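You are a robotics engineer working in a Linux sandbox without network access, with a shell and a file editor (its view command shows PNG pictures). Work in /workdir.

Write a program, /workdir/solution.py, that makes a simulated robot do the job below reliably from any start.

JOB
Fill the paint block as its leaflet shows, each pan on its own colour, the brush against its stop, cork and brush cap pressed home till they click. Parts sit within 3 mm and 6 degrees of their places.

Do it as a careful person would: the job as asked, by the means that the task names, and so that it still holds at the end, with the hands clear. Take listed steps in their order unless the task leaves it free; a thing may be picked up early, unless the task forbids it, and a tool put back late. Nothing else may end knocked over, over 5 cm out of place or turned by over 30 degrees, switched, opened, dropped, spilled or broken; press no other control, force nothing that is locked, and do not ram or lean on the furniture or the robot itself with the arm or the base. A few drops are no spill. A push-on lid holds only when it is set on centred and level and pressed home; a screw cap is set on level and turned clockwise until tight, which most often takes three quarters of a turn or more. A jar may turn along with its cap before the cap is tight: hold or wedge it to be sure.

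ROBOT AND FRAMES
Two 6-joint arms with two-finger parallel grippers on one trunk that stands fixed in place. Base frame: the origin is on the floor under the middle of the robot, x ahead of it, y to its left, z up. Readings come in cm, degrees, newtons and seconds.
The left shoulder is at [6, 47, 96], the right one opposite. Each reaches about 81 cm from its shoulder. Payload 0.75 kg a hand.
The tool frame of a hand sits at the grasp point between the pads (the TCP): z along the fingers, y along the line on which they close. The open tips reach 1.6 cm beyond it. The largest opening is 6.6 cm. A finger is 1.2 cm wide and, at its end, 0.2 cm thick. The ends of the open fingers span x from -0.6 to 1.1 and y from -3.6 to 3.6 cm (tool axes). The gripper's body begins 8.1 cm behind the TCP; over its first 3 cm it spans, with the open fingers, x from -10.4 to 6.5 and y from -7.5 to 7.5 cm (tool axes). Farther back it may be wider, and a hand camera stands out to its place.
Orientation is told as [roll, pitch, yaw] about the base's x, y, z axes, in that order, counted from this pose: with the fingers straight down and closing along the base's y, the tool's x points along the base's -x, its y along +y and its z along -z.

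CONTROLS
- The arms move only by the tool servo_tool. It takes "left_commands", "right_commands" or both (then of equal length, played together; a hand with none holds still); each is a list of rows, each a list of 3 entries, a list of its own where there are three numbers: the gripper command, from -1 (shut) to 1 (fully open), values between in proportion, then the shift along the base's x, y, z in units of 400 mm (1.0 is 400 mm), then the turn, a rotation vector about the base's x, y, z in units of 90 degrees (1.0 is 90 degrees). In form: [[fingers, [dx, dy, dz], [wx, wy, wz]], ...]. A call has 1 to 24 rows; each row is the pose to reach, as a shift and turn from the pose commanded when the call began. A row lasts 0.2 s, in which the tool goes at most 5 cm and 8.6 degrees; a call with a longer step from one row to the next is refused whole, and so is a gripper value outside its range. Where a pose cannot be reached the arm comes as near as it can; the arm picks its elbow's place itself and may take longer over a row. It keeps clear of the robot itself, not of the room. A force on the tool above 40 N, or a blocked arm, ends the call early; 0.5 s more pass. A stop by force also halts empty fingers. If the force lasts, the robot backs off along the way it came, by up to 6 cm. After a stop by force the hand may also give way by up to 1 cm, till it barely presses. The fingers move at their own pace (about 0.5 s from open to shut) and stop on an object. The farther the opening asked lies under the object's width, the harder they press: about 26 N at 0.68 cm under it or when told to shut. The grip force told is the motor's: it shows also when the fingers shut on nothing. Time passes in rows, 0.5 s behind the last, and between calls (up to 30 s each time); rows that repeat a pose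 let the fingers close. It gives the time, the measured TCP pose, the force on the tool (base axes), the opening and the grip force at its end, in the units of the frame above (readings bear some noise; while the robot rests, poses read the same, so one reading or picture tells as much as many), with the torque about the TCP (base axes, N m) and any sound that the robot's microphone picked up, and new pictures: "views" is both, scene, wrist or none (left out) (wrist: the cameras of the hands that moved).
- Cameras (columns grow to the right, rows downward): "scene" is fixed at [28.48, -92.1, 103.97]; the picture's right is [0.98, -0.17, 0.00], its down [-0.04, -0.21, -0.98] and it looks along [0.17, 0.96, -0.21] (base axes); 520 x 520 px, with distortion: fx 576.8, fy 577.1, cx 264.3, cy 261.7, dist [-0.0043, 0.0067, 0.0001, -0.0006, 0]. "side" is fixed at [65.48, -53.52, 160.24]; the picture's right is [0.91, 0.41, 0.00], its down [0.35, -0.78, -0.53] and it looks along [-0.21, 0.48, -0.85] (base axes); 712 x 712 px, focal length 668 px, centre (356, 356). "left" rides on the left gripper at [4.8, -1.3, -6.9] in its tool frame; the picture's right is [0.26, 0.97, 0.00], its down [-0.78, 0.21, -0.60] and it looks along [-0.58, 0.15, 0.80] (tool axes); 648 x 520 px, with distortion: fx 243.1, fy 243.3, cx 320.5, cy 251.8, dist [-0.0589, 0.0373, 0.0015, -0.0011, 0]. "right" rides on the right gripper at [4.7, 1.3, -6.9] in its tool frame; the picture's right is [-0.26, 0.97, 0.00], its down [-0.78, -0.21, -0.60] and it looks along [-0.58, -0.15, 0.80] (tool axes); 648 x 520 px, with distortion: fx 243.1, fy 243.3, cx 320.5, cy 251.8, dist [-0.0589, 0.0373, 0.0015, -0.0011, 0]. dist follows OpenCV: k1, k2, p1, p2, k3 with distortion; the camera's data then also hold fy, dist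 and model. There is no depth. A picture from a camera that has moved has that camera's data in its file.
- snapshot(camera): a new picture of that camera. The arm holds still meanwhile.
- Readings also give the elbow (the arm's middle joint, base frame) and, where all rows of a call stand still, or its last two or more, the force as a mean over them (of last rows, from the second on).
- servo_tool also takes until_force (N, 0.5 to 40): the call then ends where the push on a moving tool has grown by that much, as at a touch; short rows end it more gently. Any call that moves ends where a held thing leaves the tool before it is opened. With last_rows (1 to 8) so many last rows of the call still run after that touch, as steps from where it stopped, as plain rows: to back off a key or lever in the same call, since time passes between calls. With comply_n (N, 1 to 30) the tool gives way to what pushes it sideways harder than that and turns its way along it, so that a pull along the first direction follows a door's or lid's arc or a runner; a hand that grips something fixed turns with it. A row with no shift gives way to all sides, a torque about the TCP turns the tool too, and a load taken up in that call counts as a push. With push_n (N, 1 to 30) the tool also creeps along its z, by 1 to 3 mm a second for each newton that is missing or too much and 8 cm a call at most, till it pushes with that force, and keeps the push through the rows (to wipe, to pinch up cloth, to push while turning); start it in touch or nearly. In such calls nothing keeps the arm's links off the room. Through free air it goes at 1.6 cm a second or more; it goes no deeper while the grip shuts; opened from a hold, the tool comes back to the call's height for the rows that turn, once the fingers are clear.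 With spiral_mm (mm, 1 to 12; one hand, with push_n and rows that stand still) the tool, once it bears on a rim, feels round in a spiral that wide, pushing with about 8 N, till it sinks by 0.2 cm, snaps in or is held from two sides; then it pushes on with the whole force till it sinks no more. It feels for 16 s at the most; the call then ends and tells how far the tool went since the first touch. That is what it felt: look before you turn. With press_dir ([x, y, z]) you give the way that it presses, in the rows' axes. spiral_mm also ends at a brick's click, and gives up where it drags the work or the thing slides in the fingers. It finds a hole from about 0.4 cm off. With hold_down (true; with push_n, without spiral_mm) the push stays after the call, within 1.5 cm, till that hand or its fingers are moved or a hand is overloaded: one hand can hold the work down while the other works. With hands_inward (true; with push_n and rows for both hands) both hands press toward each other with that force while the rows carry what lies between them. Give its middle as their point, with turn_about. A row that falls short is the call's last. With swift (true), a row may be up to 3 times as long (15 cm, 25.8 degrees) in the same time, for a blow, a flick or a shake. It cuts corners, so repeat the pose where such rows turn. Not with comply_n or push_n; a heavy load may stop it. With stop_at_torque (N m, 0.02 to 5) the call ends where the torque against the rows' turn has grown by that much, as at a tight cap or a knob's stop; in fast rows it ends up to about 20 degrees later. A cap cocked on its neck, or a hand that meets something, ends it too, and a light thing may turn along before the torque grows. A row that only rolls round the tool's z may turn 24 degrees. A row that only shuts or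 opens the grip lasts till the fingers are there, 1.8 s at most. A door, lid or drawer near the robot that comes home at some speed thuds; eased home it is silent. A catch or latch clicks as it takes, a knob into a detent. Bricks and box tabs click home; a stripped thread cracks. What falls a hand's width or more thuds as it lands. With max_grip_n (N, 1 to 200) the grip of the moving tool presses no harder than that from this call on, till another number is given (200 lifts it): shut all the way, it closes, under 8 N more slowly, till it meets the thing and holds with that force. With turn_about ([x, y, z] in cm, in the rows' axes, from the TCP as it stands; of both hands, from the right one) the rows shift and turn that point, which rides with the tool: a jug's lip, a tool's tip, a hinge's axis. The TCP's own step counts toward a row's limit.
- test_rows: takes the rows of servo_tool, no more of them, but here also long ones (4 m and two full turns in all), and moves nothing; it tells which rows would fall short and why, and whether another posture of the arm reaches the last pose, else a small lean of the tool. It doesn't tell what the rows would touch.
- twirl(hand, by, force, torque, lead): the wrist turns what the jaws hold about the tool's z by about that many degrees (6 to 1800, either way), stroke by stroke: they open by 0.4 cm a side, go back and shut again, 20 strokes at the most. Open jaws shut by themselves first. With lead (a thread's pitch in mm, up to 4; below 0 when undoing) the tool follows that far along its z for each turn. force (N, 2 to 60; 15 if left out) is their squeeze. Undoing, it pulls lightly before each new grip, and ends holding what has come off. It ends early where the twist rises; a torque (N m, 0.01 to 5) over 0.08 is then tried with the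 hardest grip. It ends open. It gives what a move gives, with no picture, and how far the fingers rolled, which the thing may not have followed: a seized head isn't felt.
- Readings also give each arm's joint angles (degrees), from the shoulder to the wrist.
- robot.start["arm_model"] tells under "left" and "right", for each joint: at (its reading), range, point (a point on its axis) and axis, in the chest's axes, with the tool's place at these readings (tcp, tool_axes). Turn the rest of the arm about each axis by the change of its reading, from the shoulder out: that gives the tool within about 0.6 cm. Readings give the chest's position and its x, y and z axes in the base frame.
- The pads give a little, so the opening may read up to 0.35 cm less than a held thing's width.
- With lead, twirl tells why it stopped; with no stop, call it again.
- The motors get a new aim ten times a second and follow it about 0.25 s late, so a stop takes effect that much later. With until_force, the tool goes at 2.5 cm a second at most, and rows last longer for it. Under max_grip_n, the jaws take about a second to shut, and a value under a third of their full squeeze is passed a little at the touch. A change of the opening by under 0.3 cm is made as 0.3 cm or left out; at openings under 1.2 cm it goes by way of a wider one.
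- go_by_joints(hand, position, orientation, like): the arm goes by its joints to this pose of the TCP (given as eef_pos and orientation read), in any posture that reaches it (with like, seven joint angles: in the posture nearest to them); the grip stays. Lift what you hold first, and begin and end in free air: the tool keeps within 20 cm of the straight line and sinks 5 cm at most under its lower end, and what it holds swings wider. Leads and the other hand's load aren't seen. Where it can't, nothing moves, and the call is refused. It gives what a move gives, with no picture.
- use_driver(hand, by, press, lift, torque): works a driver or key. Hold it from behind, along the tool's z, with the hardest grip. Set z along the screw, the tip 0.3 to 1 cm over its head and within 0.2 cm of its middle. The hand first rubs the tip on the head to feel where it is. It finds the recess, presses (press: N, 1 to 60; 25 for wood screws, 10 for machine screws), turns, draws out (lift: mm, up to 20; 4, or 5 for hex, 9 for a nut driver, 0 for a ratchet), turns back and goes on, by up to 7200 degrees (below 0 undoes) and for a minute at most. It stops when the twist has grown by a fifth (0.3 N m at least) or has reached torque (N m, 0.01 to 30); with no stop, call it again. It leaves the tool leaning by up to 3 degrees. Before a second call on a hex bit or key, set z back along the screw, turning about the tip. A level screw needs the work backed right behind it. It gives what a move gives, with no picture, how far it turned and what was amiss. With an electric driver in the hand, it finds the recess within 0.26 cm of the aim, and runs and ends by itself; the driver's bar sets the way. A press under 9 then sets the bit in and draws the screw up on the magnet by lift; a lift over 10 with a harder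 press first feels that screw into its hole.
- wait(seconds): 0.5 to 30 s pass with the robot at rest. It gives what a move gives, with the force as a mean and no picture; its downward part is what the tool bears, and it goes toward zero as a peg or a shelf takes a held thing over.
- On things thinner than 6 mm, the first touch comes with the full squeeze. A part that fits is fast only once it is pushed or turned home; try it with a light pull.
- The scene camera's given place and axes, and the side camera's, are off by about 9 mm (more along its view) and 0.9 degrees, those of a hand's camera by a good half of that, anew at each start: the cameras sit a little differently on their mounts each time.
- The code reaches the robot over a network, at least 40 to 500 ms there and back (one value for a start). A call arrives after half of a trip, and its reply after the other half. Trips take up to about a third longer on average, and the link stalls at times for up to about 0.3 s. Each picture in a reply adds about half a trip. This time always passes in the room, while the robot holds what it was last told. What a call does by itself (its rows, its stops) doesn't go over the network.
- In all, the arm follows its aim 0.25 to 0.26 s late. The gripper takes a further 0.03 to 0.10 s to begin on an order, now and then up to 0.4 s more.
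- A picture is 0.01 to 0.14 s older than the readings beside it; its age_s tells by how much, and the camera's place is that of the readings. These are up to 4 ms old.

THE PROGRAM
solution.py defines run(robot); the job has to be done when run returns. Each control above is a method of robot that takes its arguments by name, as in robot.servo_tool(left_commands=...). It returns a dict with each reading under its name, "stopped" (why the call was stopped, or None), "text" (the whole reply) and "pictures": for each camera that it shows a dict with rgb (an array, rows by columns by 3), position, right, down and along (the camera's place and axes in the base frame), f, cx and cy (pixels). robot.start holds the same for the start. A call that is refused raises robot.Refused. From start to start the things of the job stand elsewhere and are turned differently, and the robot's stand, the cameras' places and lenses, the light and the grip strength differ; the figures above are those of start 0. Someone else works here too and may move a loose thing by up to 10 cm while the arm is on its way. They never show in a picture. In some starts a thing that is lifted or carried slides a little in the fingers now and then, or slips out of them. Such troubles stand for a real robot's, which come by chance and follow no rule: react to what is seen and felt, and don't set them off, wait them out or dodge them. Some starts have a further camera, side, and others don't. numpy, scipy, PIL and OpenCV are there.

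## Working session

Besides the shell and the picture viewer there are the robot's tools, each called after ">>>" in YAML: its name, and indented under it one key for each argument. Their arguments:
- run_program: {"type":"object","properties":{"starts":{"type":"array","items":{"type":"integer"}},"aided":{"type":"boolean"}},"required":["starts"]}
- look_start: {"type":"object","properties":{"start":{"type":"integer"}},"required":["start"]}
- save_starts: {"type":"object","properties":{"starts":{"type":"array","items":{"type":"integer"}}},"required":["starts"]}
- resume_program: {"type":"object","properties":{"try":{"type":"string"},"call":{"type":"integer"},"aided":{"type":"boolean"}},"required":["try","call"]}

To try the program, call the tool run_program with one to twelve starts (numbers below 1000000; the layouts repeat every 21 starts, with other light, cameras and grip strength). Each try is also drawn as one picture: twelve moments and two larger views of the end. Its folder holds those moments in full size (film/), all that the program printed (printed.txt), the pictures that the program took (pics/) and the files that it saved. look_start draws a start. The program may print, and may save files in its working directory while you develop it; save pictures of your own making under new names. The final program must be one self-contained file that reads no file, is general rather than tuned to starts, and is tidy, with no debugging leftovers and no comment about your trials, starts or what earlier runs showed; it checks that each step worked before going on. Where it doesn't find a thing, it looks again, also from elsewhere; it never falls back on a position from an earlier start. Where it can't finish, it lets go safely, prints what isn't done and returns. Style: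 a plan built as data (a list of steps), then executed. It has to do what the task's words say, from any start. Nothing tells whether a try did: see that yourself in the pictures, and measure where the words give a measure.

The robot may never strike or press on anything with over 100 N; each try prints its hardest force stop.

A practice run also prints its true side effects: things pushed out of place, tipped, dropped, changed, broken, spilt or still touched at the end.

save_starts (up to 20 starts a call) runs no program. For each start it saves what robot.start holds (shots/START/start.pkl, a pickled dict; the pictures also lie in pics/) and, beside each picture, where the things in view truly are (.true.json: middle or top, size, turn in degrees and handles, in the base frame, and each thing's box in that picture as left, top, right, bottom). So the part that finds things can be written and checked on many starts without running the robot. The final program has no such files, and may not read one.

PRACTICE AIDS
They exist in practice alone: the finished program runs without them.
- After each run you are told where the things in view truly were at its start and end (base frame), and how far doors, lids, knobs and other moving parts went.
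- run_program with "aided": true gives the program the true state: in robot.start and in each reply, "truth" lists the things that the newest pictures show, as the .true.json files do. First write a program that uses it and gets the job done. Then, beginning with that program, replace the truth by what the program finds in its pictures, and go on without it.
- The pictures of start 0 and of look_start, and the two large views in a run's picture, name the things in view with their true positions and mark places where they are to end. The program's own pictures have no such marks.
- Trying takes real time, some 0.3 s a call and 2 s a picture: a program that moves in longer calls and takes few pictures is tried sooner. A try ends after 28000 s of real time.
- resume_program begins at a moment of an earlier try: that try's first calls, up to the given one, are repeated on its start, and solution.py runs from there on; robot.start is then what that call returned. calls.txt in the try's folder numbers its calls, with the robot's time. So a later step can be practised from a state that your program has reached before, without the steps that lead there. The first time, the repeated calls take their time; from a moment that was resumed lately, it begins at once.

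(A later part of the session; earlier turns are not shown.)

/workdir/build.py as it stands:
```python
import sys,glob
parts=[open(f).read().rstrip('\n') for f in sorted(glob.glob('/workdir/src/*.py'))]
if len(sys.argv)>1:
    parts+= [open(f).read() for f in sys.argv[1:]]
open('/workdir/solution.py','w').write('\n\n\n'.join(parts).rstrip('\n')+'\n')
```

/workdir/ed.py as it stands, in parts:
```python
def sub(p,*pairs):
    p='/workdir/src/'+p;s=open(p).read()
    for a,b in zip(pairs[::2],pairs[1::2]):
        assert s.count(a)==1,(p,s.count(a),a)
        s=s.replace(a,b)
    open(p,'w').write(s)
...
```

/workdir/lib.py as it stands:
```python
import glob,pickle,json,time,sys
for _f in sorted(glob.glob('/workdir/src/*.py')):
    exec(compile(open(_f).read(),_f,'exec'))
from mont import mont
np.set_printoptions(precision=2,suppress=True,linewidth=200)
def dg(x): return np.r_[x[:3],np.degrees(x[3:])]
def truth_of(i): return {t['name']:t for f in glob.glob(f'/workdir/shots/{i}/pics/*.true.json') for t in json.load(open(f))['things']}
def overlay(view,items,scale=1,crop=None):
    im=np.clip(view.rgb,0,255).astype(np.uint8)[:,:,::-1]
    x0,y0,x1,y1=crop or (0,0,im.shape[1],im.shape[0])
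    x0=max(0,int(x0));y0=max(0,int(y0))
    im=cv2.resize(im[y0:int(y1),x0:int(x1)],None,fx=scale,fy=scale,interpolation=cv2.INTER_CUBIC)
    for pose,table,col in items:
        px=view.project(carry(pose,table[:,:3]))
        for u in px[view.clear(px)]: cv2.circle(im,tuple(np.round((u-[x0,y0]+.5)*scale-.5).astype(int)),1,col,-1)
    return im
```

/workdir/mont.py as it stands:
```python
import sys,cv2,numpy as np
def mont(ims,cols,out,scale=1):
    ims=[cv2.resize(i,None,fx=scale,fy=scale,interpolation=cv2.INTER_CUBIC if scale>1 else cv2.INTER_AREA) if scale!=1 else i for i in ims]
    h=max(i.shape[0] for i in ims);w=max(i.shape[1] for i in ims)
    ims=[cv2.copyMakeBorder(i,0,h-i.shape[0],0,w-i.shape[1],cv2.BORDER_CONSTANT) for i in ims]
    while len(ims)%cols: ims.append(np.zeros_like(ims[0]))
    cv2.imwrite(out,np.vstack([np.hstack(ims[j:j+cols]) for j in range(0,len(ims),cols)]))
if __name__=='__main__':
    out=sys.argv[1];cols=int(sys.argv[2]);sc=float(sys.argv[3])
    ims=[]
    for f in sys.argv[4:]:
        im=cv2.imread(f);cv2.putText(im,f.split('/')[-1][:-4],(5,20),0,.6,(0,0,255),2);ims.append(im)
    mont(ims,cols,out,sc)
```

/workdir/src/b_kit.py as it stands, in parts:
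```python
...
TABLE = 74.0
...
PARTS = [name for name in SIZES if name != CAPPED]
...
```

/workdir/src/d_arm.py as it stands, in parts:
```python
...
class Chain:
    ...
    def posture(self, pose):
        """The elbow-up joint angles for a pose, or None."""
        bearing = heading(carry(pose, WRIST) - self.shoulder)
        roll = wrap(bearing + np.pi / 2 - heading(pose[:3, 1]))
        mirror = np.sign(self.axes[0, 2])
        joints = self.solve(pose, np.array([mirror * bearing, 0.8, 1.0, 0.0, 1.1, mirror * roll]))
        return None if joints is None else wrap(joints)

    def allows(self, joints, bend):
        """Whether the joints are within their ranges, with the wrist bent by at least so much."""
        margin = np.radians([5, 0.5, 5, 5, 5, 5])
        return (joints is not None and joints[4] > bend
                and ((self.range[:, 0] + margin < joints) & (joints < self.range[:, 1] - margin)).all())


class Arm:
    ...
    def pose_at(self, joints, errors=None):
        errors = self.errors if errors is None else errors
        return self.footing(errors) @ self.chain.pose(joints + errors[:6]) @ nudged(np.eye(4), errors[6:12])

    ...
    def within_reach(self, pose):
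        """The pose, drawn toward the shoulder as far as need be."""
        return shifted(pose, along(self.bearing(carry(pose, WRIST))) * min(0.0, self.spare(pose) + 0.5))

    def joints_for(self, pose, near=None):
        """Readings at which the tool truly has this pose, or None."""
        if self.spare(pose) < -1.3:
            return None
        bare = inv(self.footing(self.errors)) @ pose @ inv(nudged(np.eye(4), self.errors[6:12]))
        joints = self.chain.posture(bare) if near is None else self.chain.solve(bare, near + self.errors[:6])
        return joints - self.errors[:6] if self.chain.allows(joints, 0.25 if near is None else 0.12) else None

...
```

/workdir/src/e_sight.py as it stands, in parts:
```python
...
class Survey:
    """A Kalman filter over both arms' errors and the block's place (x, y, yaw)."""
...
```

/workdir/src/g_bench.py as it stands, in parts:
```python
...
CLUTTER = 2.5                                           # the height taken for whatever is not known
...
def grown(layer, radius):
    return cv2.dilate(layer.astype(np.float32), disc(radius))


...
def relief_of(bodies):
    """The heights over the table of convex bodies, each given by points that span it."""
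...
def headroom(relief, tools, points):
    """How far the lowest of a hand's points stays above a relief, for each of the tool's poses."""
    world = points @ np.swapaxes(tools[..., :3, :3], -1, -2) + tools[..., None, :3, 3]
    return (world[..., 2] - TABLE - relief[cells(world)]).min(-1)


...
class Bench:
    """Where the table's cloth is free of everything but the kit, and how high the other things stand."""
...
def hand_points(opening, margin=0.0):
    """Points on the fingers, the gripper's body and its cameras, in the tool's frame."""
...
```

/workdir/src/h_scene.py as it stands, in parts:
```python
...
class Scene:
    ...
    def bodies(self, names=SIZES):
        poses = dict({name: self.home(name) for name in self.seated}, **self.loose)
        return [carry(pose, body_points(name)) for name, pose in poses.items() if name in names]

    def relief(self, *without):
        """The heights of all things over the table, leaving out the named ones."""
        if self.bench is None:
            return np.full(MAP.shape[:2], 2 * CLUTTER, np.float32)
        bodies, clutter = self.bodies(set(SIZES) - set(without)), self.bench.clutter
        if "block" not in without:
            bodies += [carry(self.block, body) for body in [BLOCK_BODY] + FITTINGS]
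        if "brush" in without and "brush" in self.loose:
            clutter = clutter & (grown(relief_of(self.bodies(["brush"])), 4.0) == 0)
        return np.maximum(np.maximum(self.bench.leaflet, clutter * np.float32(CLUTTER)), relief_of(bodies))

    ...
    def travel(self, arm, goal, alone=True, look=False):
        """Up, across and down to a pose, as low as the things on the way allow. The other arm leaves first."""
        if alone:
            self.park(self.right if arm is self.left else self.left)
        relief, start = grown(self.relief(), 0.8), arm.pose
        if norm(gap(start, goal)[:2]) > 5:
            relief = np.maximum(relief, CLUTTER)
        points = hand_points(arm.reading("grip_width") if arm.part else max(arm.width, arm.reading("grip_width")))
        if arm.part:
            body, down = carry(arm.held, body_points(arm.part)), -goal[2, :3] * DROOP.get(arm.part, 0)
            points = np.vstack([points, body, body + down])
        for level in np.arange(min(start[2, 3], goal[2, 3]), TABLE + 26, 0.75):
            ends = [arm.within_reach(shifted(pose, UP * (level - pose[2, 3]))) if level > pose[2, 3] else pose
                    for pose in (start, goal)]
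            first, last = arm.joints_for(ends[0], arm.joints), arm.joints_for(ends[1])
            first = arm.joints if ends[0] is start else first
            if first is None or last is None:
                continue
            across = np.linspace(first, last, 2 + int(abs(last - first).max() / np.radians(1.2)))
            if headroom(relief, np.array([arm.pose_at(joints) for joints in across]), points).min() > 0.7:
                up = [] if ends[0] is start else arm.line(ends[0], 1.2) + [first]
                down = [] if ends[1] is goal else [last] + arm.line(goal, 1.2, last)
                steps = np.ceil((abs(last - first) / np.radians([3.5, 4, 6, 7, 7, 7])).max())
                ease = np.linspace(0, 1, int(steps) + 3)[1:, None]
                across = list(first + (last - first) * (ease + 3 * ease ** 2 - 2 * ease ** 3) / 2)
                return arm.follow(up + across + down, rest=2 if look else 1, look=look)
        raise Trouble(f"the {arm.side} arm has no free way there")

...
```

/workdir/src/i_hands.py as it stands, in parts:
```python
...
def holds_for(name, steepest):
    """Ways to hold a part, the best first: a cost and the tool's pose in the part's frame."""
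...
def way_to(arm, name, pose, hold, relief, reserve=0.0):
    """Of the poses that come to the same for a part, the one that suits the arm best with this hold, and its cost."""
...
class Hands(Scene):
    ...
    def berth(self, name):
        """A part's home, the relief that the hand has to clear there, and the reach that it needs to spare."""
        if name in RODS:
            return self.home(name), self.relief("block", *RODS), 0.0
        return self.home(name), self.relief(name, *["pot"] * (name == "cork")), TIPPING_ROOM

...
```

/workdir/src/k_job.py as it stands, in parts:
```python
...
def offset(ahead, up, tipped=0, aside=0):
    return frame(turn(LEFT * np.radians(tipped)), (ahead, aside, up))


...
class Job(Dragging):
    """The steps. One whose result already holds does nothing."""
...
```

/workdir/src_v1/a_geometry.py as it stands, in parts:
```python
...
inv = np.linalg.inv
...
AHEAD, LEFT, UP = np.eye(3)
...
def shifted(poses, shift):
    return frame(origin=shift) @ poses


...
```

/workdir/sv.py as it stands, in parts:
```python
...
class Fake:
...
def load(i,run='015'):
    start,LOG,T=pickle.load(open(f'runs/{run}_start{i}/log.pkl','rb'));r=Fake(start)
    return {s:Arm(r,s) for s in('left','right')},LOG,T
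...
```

View /workdir/a.png

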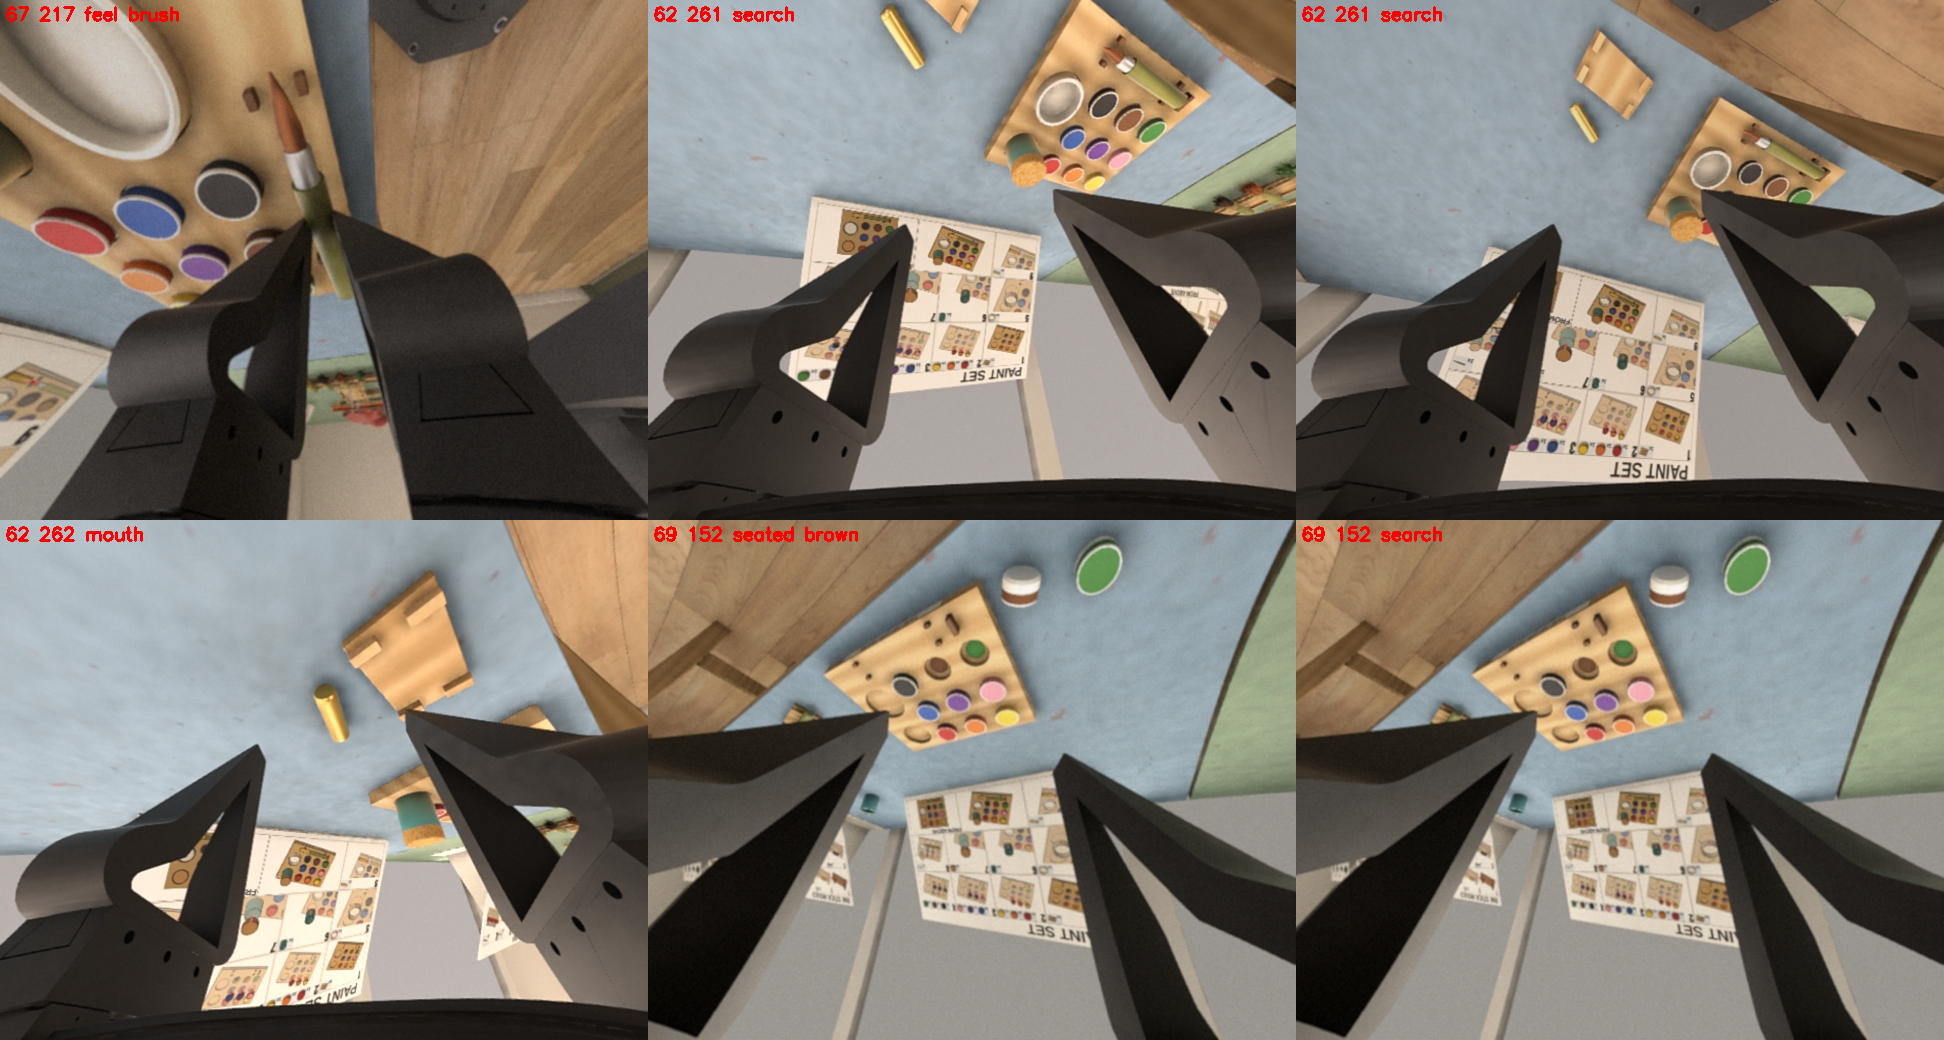

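```bash
cd /workdir && sed -n '/^\[23[0-9]\]/p;/^\[24[0-9]\]/p' runs/023_start58/dev.txt | grep -v "feel\|== " | cut -c1-200; cat q20.py; python - <<'E'
import pickle,numpy as np
np.set_printoptions(precision=1,suppress=True,linewidth=200)
M=pickle.load(open('/workdir/runs/023_start58/moves.pkl','rb'))
for m in M:
    if 236<=m['n']<=246: print(m['n'],m['side'],m['by'],np.degrees(m['q']),m['part'])
E
```

```text
[233]    guide swerve -146 [0.65 0.17 0.26] F[ 0 -2  1] | [-0.07  0.14  0.05] F[-5 -6  2] | [-0.08  0.15  0.03] F[-3 -6  5]
[234]    press [('right', array([0., 0., 0.]), array([39.99, -2.92, 76.  ]), [0.9, 0.3, -1.2])]
[236]    block right 0.85/0.92 194 [ 0.02  0.03  0.   -0.08 -0.13 -0.09]
[236]    seated? brush 0.72 0.32 [ 0.05  0.04  0.14  0.13 -0.01  0.02]
[236]    inspect brush [-0.04  0.05  0.14 -0.    0.13  0.02]
[238]    block right 0.00/0.00 0 [-0.92  1.07  0.    0.   -0.   -0.  ]
[238]    sight cap 1.00 0.88 [ 60.07 -37.13  74.69] [-0.13  0.13  0.04  0.18 -1.64 12.43]
[238]    mouth False [92.79 88.19 51.25] [225.18 203.3  122.91] [ 60.07 -37.13  74.69] 12.584871658156002
[238] pick cap right at [ 60.07 -37.13  74.69] lean 0 swerve -178
[240]    block right 0.95/1.00 41 [ 0.38 -1.53  0.23 -1.33  1.12  2.31]
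[240]    sight cap 1.00 0.98 [ 59.97 -37.27  74.6 ] [-0.1  -0.14 -0.09  0.13 -0.6   0.3 ]
[243]    picked True 1.19 [ 0.13  0.   -0.12  0.12  0.3  -0.23]
[243] TROUBLE the right arm has no free way there ['act', 'thread', 'bring', 'travel']
[245] DROPPED cap row 19 of 36 [ 58.54 -36.1   77.23]
[246] TROUBLE the held thing left the tool ['act', 'recover', 'g', 'put_down', 'travel', '_dropper']
[246] block [ 46.52  -4.33 -94.22] front 36.5 {} []
[246] TROUBLE a hand is not free ['act', 'thread', 'fetch']
[247] block [ 46.52  -4.33 -94.22] front 36.5 {} ['cap']
[249]    recognise; still lost []
from sv import *
from mont import mont
place,loose,bench,errors,start=pickle.load(open('runs/022_start52/state.pkl','rb'))
j=Job(Fake(start));j.survey=Survey(j.arms,place);j.loose=loose;j.bench=Bench.__new__(Bench);j.bench.__dict__=bench
for a,e in zip(j.arms,errors):a.errors=e
print({n:p[:2,3].round(1).tolist() for n,p in loose.items()})
route,in_way=j.best_route()
swept_over = relief_of([carry(block_at(place), BLOCK_BODY) for place in course(route)])
name='pink';point=loose[name][:3,3]
for arm in j.arms:
    print(arm.side,arm.lean_for(point))
    for cost,hold in holds_for(name,54):print('  here',cost,way_to(arm,name,loose[name],hold,j.relief(name),.2)[0],end=';')
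    print()
    for cost,spot in j.free_spots(arm,name,point,block_at(route[2]),grown(swept_over,.5)>0):
        print(cost,spot[:2,3],[ (c,way_to(arm,name,spot,h,j.relief(name),.5)[0]) for c,h in holds_for(name,54)[8:]])
r=j.relief();im=np.dstack([np.clip(r*50,0,255),j.bench.cloth*100,swept_over*60]).astype(np.uint8)[::-1,::-1];cv2.imwrite('a.png',cv2.resize(im,None,fx=2,fy=2,interpolation=0))
arm=j.right
print(np.degrees(arm.chain.range),arm.errors[12:15],np.degrees(arm.errors[:6]))
for lean in (42,45,48,51,54,57,60):
    p=loose['pink'][:3,3];t=tool_at(p+UP*.95,arm.bearing(p),np.radians(lean))
    bare = inv(arm.footing(arm.errors)) @ t @ inv(nudged(np.eye(4), arm.errors[6:12]))
    q=arm.chain.posture(bare)
    print(lean,arm.spare(t).round(2),None if q is None else np.degrees(q-arm.errors[:6]),None if q is None else np.degrees(arm.chain.lead(q,1)),crowding(t[None],j.relief('pink'),open_for('pink')),headroom(j.relief('pink'),t,hand_points(4.4,.2)))
236 right ['_dropper', 'travel', 'find_mouth'] [ 13.1  32.8  98.8 -13.8  25.4  23.8] None
238 right ['_dropper', 'travel', 'pick'] [  6.5  48.2  66.6  10.6  67.4 169. ] None
240 right ['_dropper', 'move', 'reach'] [  6.4  50.1  67.6  10.7  64.7 168.2] None
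241 right ['_dropper', 'move', 'reach'] [  6.4  51.3  67.7  10.8  63.3 167.9] None
242 right ['_dropper', 'grip', 'clasp'] [  6.4  51.4  67.7  10.8  63.4 168.2] None
243 right ['_dropper', 'lift', 'recover'] [  6.4  49.   67.2  10.3  66.5 168.8] cap
245 right ['_dropper', 'travel', 'put_down'] [ 8.3 50.6 63.5  4.2 67.4 72.8] cap
246 right ['_dropper', 'lift', 'recover'] [ 8.3 48.2 63.   4.2 70.2 73. ] None
```

```bash
cd /workdir && cat sv.py | head -40; cat > q22.py <<'E'
from sv import *
place,loose,bench,errors,start=pickle.load(open('runs/023_start58/state.pkl','rb'))
M=pickle.load(open('/workdir/runs/023_start58/moves.pkl','rb'))
j=Job(Fake(start));j.survey=Survey(j.arms,place);j.loose=loose;j.bench=Bench.__new__(Bench);j.bench.__dict__=bench
for a,e in zip(j.arms,errors):a.errors=e
print(place,loose)
j.seated=set(PARTS)-{'cap'}
arm=j.right;arm.joints=[m for m in M if m['n']==242][0]['q'];arm.part='cap';arm.held=inv(holds_for('cap',33)[0][1])
home, relief, reserve = j.berth('cap')
pose = way_to(arm, 'cap', home, inv(arm.held), relief - 0.2, reserve - 1.25)[1]
goal=pose@offset(0,3,0,1)@inv(arm.held);start=arm.pose
relief=np.maximum(grown(j.relief(),.8),CLUTTER)
points=hand_points(1.2)
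for level in np.arange(min(start[2, 3], goal[2, 3]), TABLE + 26, 1.5):
    ends = [arm.within_reach(shifted(pose, UP * (level - pose[2, 3]))) if level > pose[2, 3] else pose for pose in (start, goal)]
    first, last = arm.joints_for(ends[0], arm.joints), arm.joints_for(ends[1])
    print(level,None if first is None else np.degrees(first),None if last is None else np.degrees(last))
    if first is None or last is None:continue
    across = np.linspace(first, last, 30)
    print('    ',headroom(relief, np.array([arm.pose_at(joints) for joints in across]), points).round(0))
r=j.relief();im=np.dstack([np.clip(r*10,0,255),j.bench.cloth*100,r*0]).astype(np.uint8)[::-1,::-1];cv2.imwrite('a.png',cv2.resize(im,None,fx=2,fy=2,interpolation=0))
E
python q22.py
```

```text
from lib import *
class Fake:
    def __init__(s,start):s.start=start
def load(i,run='015'):
    start,LOG,T=pickle.load(open(f'runs/{run}_start{i}/log.pkl','rb'));r=Fake(start)
    return {s:Arm(r,s) for s in('left','right')},LOG,T
STARTS=[11,14,18,7,8,10,13,26,22,24,36]
if __name__=='__main__':
    A,LOG,T=load(7)
    mont([r['pictures'][s]['rgb'][:,:,::-1].copy() for t,s,r in LOG if t=='survey'],4,'my/g1.png',.6)
def calibrated(i):
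    A,LOG,T=load(i);views=[]
    for t,s,r in LOG:
        a=A[s];a.note(r)
        if a.mount is a.drawn_mount:a.mount,_=find_mount(a,View(r['pictures'][s]))
        v=hand_view(a);v.arm=a;v.tag=t;views.append(v)
    v,f=search_block([v for v in views if v.tag=='survey']);S=Survey(list(A.values()),place_of(v.pose@f.pose))
    for v in views:
        v.pose=v.arm.pose_at(v.joints)@v.arm.mount
        f=fit_block(v,S.block,slack=2.)
        if f.share<.85:
            p=spot_block(v);p[2]=S.place[2]
            if norm(p-S.place)<8:f=fit_block(v,block_at(p),slack=2.)
        if f.share>.85 and f.count>150:S.update(v.arm,v,f)
    for v in views:v.pose=v.arm.pose_at(v.joints)@v.arm.mount
    return A,S,views,T
NAMES={**{c:c+' paint pan' for c in PAINT},'dish':'white mixing dish','pot':'teal water pot','cork':'cork stopper','brush':'pocket brush','cap':'brass brush cap'}
def cached(i):
    import os
    f=f'my/cal{i}.pkl'
    if not os.path.exists(f):
        A,S,views,T=calibrated(i)
        pickle.dump((S.place,[(dict(rgb=v.rgb.astype(np.uint8),f=v.focal[0],fy=v.focal[1],cx=v.centre[0],cy=v.centre[1],dist=v.dist,right=v.pose[:3,0],down=v.pose[:3,1],along=v.pose[:3,2],position=v.pose[:3,3]),v.hidden,v.tag) for v in views],T),open(f,'wb'))
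    place,vs,T=pickle.load(open(f,'rb'));views=[]
    for d,h,t in vs:v=View(d);v.hidden=h;v.tag=t;views.append(v)
    return place,views,T
[46.52 -4.33 -1.64] {}
75.67482294296104 [  6.4   51.39  67.68  10.79  63.36 168.17] [ 47.07  40.66  77.73  -0.01  62.23 140.8 ]
     [-3. -2. -2. -2. -2. -2. -2. -1. -1. -1. -1. -1. -1. -0. -0. -0.  0.  0.  1.  1.  1.  1.  1.  1.  1.  1.  2.  2.  2.  2.]
77.17482294296104 [  6.4   49.8   67.65  10.63  64.96 168.52] [ 47.07  40.66  77.73  -0.01  62.23 140.8 ]
     [-1. -1. -1. -1. -1. -0. -0. -0. -0. -0.  0.  0.  0.  0.  1.  1.  1.  1.  1.  1.  1.  1.  2.  2.  2.  2.  2.  2.  2.  2.]
78.67482294296104 [  6.4   48.29  67.44  10.48  66.63 168.88] [ 47.07  40.66  77.73  -0.01  62.23 140.8 ]
     [0. 1. 1. 1. 1. 1. 1. 1. 1. 1. 1. 1. 1. 1. 1. 1. 1. 2. 2. 2. 2. 2. 2. 2. 2. 2. 2. 2. 2. 2.]
80.17482294296104 [  6.4   46.88  67.07  10.34  68.39 169.25] [ 47.07  40.66  77.73  -0.01  62.23 140.8 ]
     [2. 2. 2. 2. 2. 2. 2. 2. 2. 2. 2. 2. 2. 2. 2. 2. 2. 2. 2. 2. 2. 2. 2. 2. 2. 2. 2. 2. 2. 2.]
81.67482294296104 [  6.4   45.55  66.52  10.2   70.23 169.62] [ 47.07  39.52  77.3   -0.01  63.8  140.81]
     [3. 3. 3. 3. 3. 3. 3. 3. 3. 3. 3. 3. 3. 3. 3. 3. 3. 3. 3. 3. 3. 3. 4. 3. 3. 3. 3. 3. 3. 3.]
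83.17482294296104 [  6.4   44.32  65.79  10.08  72.15 170.  ] [ 47.06  38.19  76.61  -0.02  65.82 140.83]
     [5. 5. 5. 5. 5. 5. 5. 5. 5. 5. 5. 5. 5. 5. 5. 5. 5. 5. 5. 5. 5. 5. 5. 5. 5. 5. 5. 5. 5. 5.]
84.67482294296104 None [ 47.06  36.94  75.77  -0.03  67.91 140.84]
86.17482294296104 None [ 47.06  35.79  74.77  -0.03  70.06 140.85]
87.67482294296104 None [ 47.05  34.75  73.6   -0.04  72.27 140.86]
89.17482294296104 None [ 47.05  33.81  72.26  -0.04  74.55 140.88]
90.67482294296104 None [ 47.05  32.99  70.73  -0.05  76.91 140.89]
92.17482294296104 None [ 47.04  32.28  69.01  -0.05  79.33 140.9 ]
93.67482294296104 None [ 47.04  31.7   67.09  -0.05  81.83 140.91]
95.17482294296104 None [ 47.04  31.26  64.96  -0.06  84.41 140.93]
96.67482294296104 None [ 47.03  30.97  62.58  -0.06  87.08 140.94]
98.17482294296104 None [ 47.03  30.84  59.93  -0.06  89.86 140.96]
99.67482294296104 None [ 47.03  30.89  56.97  -0.06  92.76 140.97]
```

```bash
cd /workdir && cat ed.py && python - <<'E'
from ed import *
sub('src/d_arm.py','''    def allows(self, joints, bend):
        """Whether the joints are within their ranges, with the wrist bent by at least so much."""
        margin = np.radians([5, 0.5, 5, 5, 5, 5])
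        return (joints is not None and joints[4] > bend
                and ((self.range[:, 0] + margin < joints) & (joints < self.range[:, 1] - margin)).all())
''','''    def allows(self, joints, with_room):
        """Whether the joints are within their ranges and the wrist is bent, with room to move on if asked for."""
        margin = np.radians([5, 0.5, 5, 8, 5, 12] if with_room else [2, 0.5, 2, 2, 2, 2])
        return (joints is not None and joints[4] > (0.25 if with_room else 0.12)
                and ((self.range[:, 0] + margin < joints) & (joints < self.range[:, 1] - margin)).all())
''','''self.chain.allows(joints, 0.25 if near is None else 0.12)''','''self.chain.allows(joints, near is None)''')
sub('src/h_scene.py','''        if "brush" in without and "brush" in self.loose:
            clutter = clutter & (grown(relief_of(self.bodies(["brush"])), 4.0) == 0)
''','''        hemmed_in = set(without) & set(self.loose) & (self.stuck | {"brush"})
        if hemmed_in:
            clutter = clutter & (grown(relief_of(self.bodies(hemmed_in)), 4.0) == 0)
''')
sub('src/h_scene.py','''first, last = arm.joints_for(ends[0], arm.joints), arm.joints_for(ends[1])''','''first, last = arm.joints_for(ends[0], arm.joints), arm.joints_for(ends[1], final)''',
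'''        for level in np.arange(min(start[2, 3], goal[2, 3]), TABLE + 26, 0.75):''','''        final = arm.chain.posture(goal)
        for level in np.arange(min(start[2, 3], goal[2, 3]), TABLE + 26, 0.75):''')
E
python - <<'E'
import pickle,numpy as np
s=pickle.load(open('/workdir/shots/0/start.pkl','rb'));print(s['arm_model']['right']['range'],s['arm_model']['left']['range'])
E
```

```text
def sub(p,*pairs):
    p='/workdir/src/'+p;s=open(p).read()
    for a,b in zip(pairs[::2],pairs[1::2]):
        assert s.count(a)==1,(p,s.count(a),a)
        s=s.replace(a,b)
    open(p,'w').write(s)
def between(p,a,b,new):
    p='/workdir/src/'+p;s=open(p).read();i=s.index(a);j=s.index(b,i) if b else len(s)
    open(p,'w').write(s[:i]+new+s[j:])
[[-175.0, 175.0], [-104.0, 70.0], [0.0, 0.0], [2.0, 178.0], [-175.0, 175.0], [-105.0, 126.0], [-175.0, 175.0]] [[-175.0, 175.0], [-104.0, 70.0], [0.0, 0.0], [2.0, 178.0], [-175.0, 175.0], [-105.0, 126.0], [-175.0, 175.0]]Traceback (most recent call last):
  File "<stdin>", line 2, in <module>
  File "/workdir/ed.py", line 2, in sub
    p='/workdir/src/'+p;s=open(p).read()
                          ~~~~^^^
FileNotFoundError: [Errno 2] No such file or directory: '/workdir/src/src/d_arm.py'
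```

```bash
cd /workdir && python - <<'E'
from ed import *
sub('d_arm.py','''    def allows(self, joints, bend):
        """Whether the joints are within their ranges, with the wrist bent by at least so much."""
        margin = np.radians([5, 0.5, 5, 5, 5, 5])
        return (joints is not None and joints[4] > bend
                and ((self.range[:, 0] + margin < joints) & (joints < self.range[:, 1] - margin)).all())
''','''    def allows(self, joints, with_room):
        """Whether the joints are within their ranges and the wrist is bent, with room to move on if asked for."""
        margin = np.radians([5, 0.5, 5, 8, 5, 8] if with_room else [2, 0.5, 2, 2, 2, 2])
        return (joints is not None and joints[4] > (0.25 if with_room else 0.12)
                and ((self.range[:, 0] + margin < joints) & (joints < self.range[:, 1] - margin)).all())
''','''self.chain.allows(joints, 0.25 if near is None else 0.12)''','''self.chain.allows(joints, near is None)''')
sub('h_scene.py','''        if "brush" in without and "brush" in self.loose:
            clutter = clutter & (grown(relief_of(self.bodies(["brush"])), 4.0) == 0)
''','''        hemmed_in = set(without) & set(self.loose) & (self.stuck | {"brush"})
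        if hemmed_in:
            clutter = clutter & (grown(relief_of(self.bodies(hemmed_in)), 4.0) == 0)
''')
sub('h_scene.py','''first, last = arm.joints_for(ends[0], arm.joints), arm.joints_for(ends[1])''','''first, last = arm.joints_for(ends[0], arm.joints), arm.joints_for(ends[1], final)''',
'''        for level in np.arange(min(start[2, 3], goal[2, 3]), TABLE + 26, 0.75):''','''        final = arm.chain.posture(goal)
        for level in np.arange(min(start[2, 3], goal[2, 3]), TABLE + 26, 0.75):''')
E
cat t11.py; time python t11.py 0 14 2>&1 | cut -c1-250 | tail -20
```

```text
from sv import *
import sys
start=pickle.load(open('runs/015_start7/log.pkl','rb'))[0]
class Sim(Job):
    def pick(s,arm,name,pose,hold):
        arm.hold=hold
        arm.part,arm.held=name,inv(hold);s.out.append(f"{name[:3]}{arm.side[0].upper()}{round(np.degrees(tilt(hold@frame(FINGERS_DOWN))))}");del s.loose[name]
        for a in s.arms:a.parked=a is not arm
        return True
    def put_down(s,arm,spot):
        spot=list(spot)[0]
        assert way_to(arm,arm.part,spot,inv(arm.held),s.relief(),-.3)[1] is not None
        s.loose[arm.part]=spot;arm.part=None;s.out[-1]+=f">({spot[0,3]:.0f},{spot[1,3]:.0f})"
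    def drag(s,goal):
        arm,hold,o,end=s.best_stroke(goal);s.survey.place=end;s.out.append(f"DRAG{arm.side[0].upper()}{round(np.degrees(tilt(hold@frame(FINGERS_DOWN))))}({end[0]:.0f},{end[1]:.0f},{np.degrees(end[2]):.0f})")
for i in map(int,sys.argv[1:]):
    T=truth_of(i)
    if i+21<40:T={**truth_of(i+21),**T}
    j=Sim(Fake(start));j.out=[];j.mouth_known=True;b=T['paint block'];j.survey=Survey(j.arms,[*b['centre'][:2],np.radians(b['yaw'])])
    for n,f in NAMES.items():
        if f in T:t=T[f];j.loose[n]=flat(*t['centre'][:2],74+LYING.get(n,[0])[0],np.radians(t.get('yaw',0)-(90 if n=='brush' else 0)))
    if 'brush' in j.loose and j.loose['brush'][1,0]>0:j.loose['brush']=j.loose['brush']@flat(0,0,0,np.pi)
    B=Bench.__new__(Bench);j.bench=B;B.front=35.5;l=T.get('paint set leaflet');x0=l['centre'][0]-9.65 if l else carry(j.block,BLOCK_BODY)[:,0].max()+2.5;y0=l['centre'][1] if l else b['centre'][1]
    X,Y=MAP[...,0],MAP[...,1];B.leaflet=(np.maximum(X-x0,0)*2.3*(abs(Y-y0)<21)).astype(np.float32);r=T['brush rest']
    rest=relief_of([carry(flat(*r['centre'],np.radians(r['yaw'])),box_corners([-4,-2.6,0],[4,2.6,1]))])>0
    B.cloth=(X>35.5)&(Y>-54)&(Y<max(p[1,3] for p in j.loose.values())+4)&(B.leaflet==0)&~rest;B.clutter=~B.cloth&(X>37);t0=time.time();p0=j.survey.place*[1,1,57.3]
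    try:
        j.draw_block_near();j.out.append('|')
        for n in PARTS:
            if n in j.loose:a=j.fetch(n);a.part=None;j.seated.add(n)
    except Trouble as e:j.out.append(f'TROUBLE {e}')
    print(i,p0.round(),' '.join(j.out),f'{time.time()-t0:.0f}s',flush=True)
0 [ 55.  -7. -98.] broL9>(48,20) redR9>(46,-24) greL12>(58,22) DRAGR30(55,-3,-98) DRAGL30(45,2,-98) | redR24 oraL18 yelL9 bluL15 purL9 pinL21 blaL9 broL9 greL9 disR9 potR12 corR12 bruR15 capR0 2s
14 [ 56.  -4. 177.] redL9>(40,20) corR9>(47,-18) greL9>(50,18) DRAGL40(45,4,260) | redL21 oraL15 yelL9 bluL12 purL9 pinL30 blaL12 broL9 greL9 disR9 potR15 corR15 bruR20 capR0 2s
real	0m5.468s
user	0m5.230s
sys	0m0.241s
```

```bash
cd /workdir && python build.py dev_log.py
```

```text
(no output)
```

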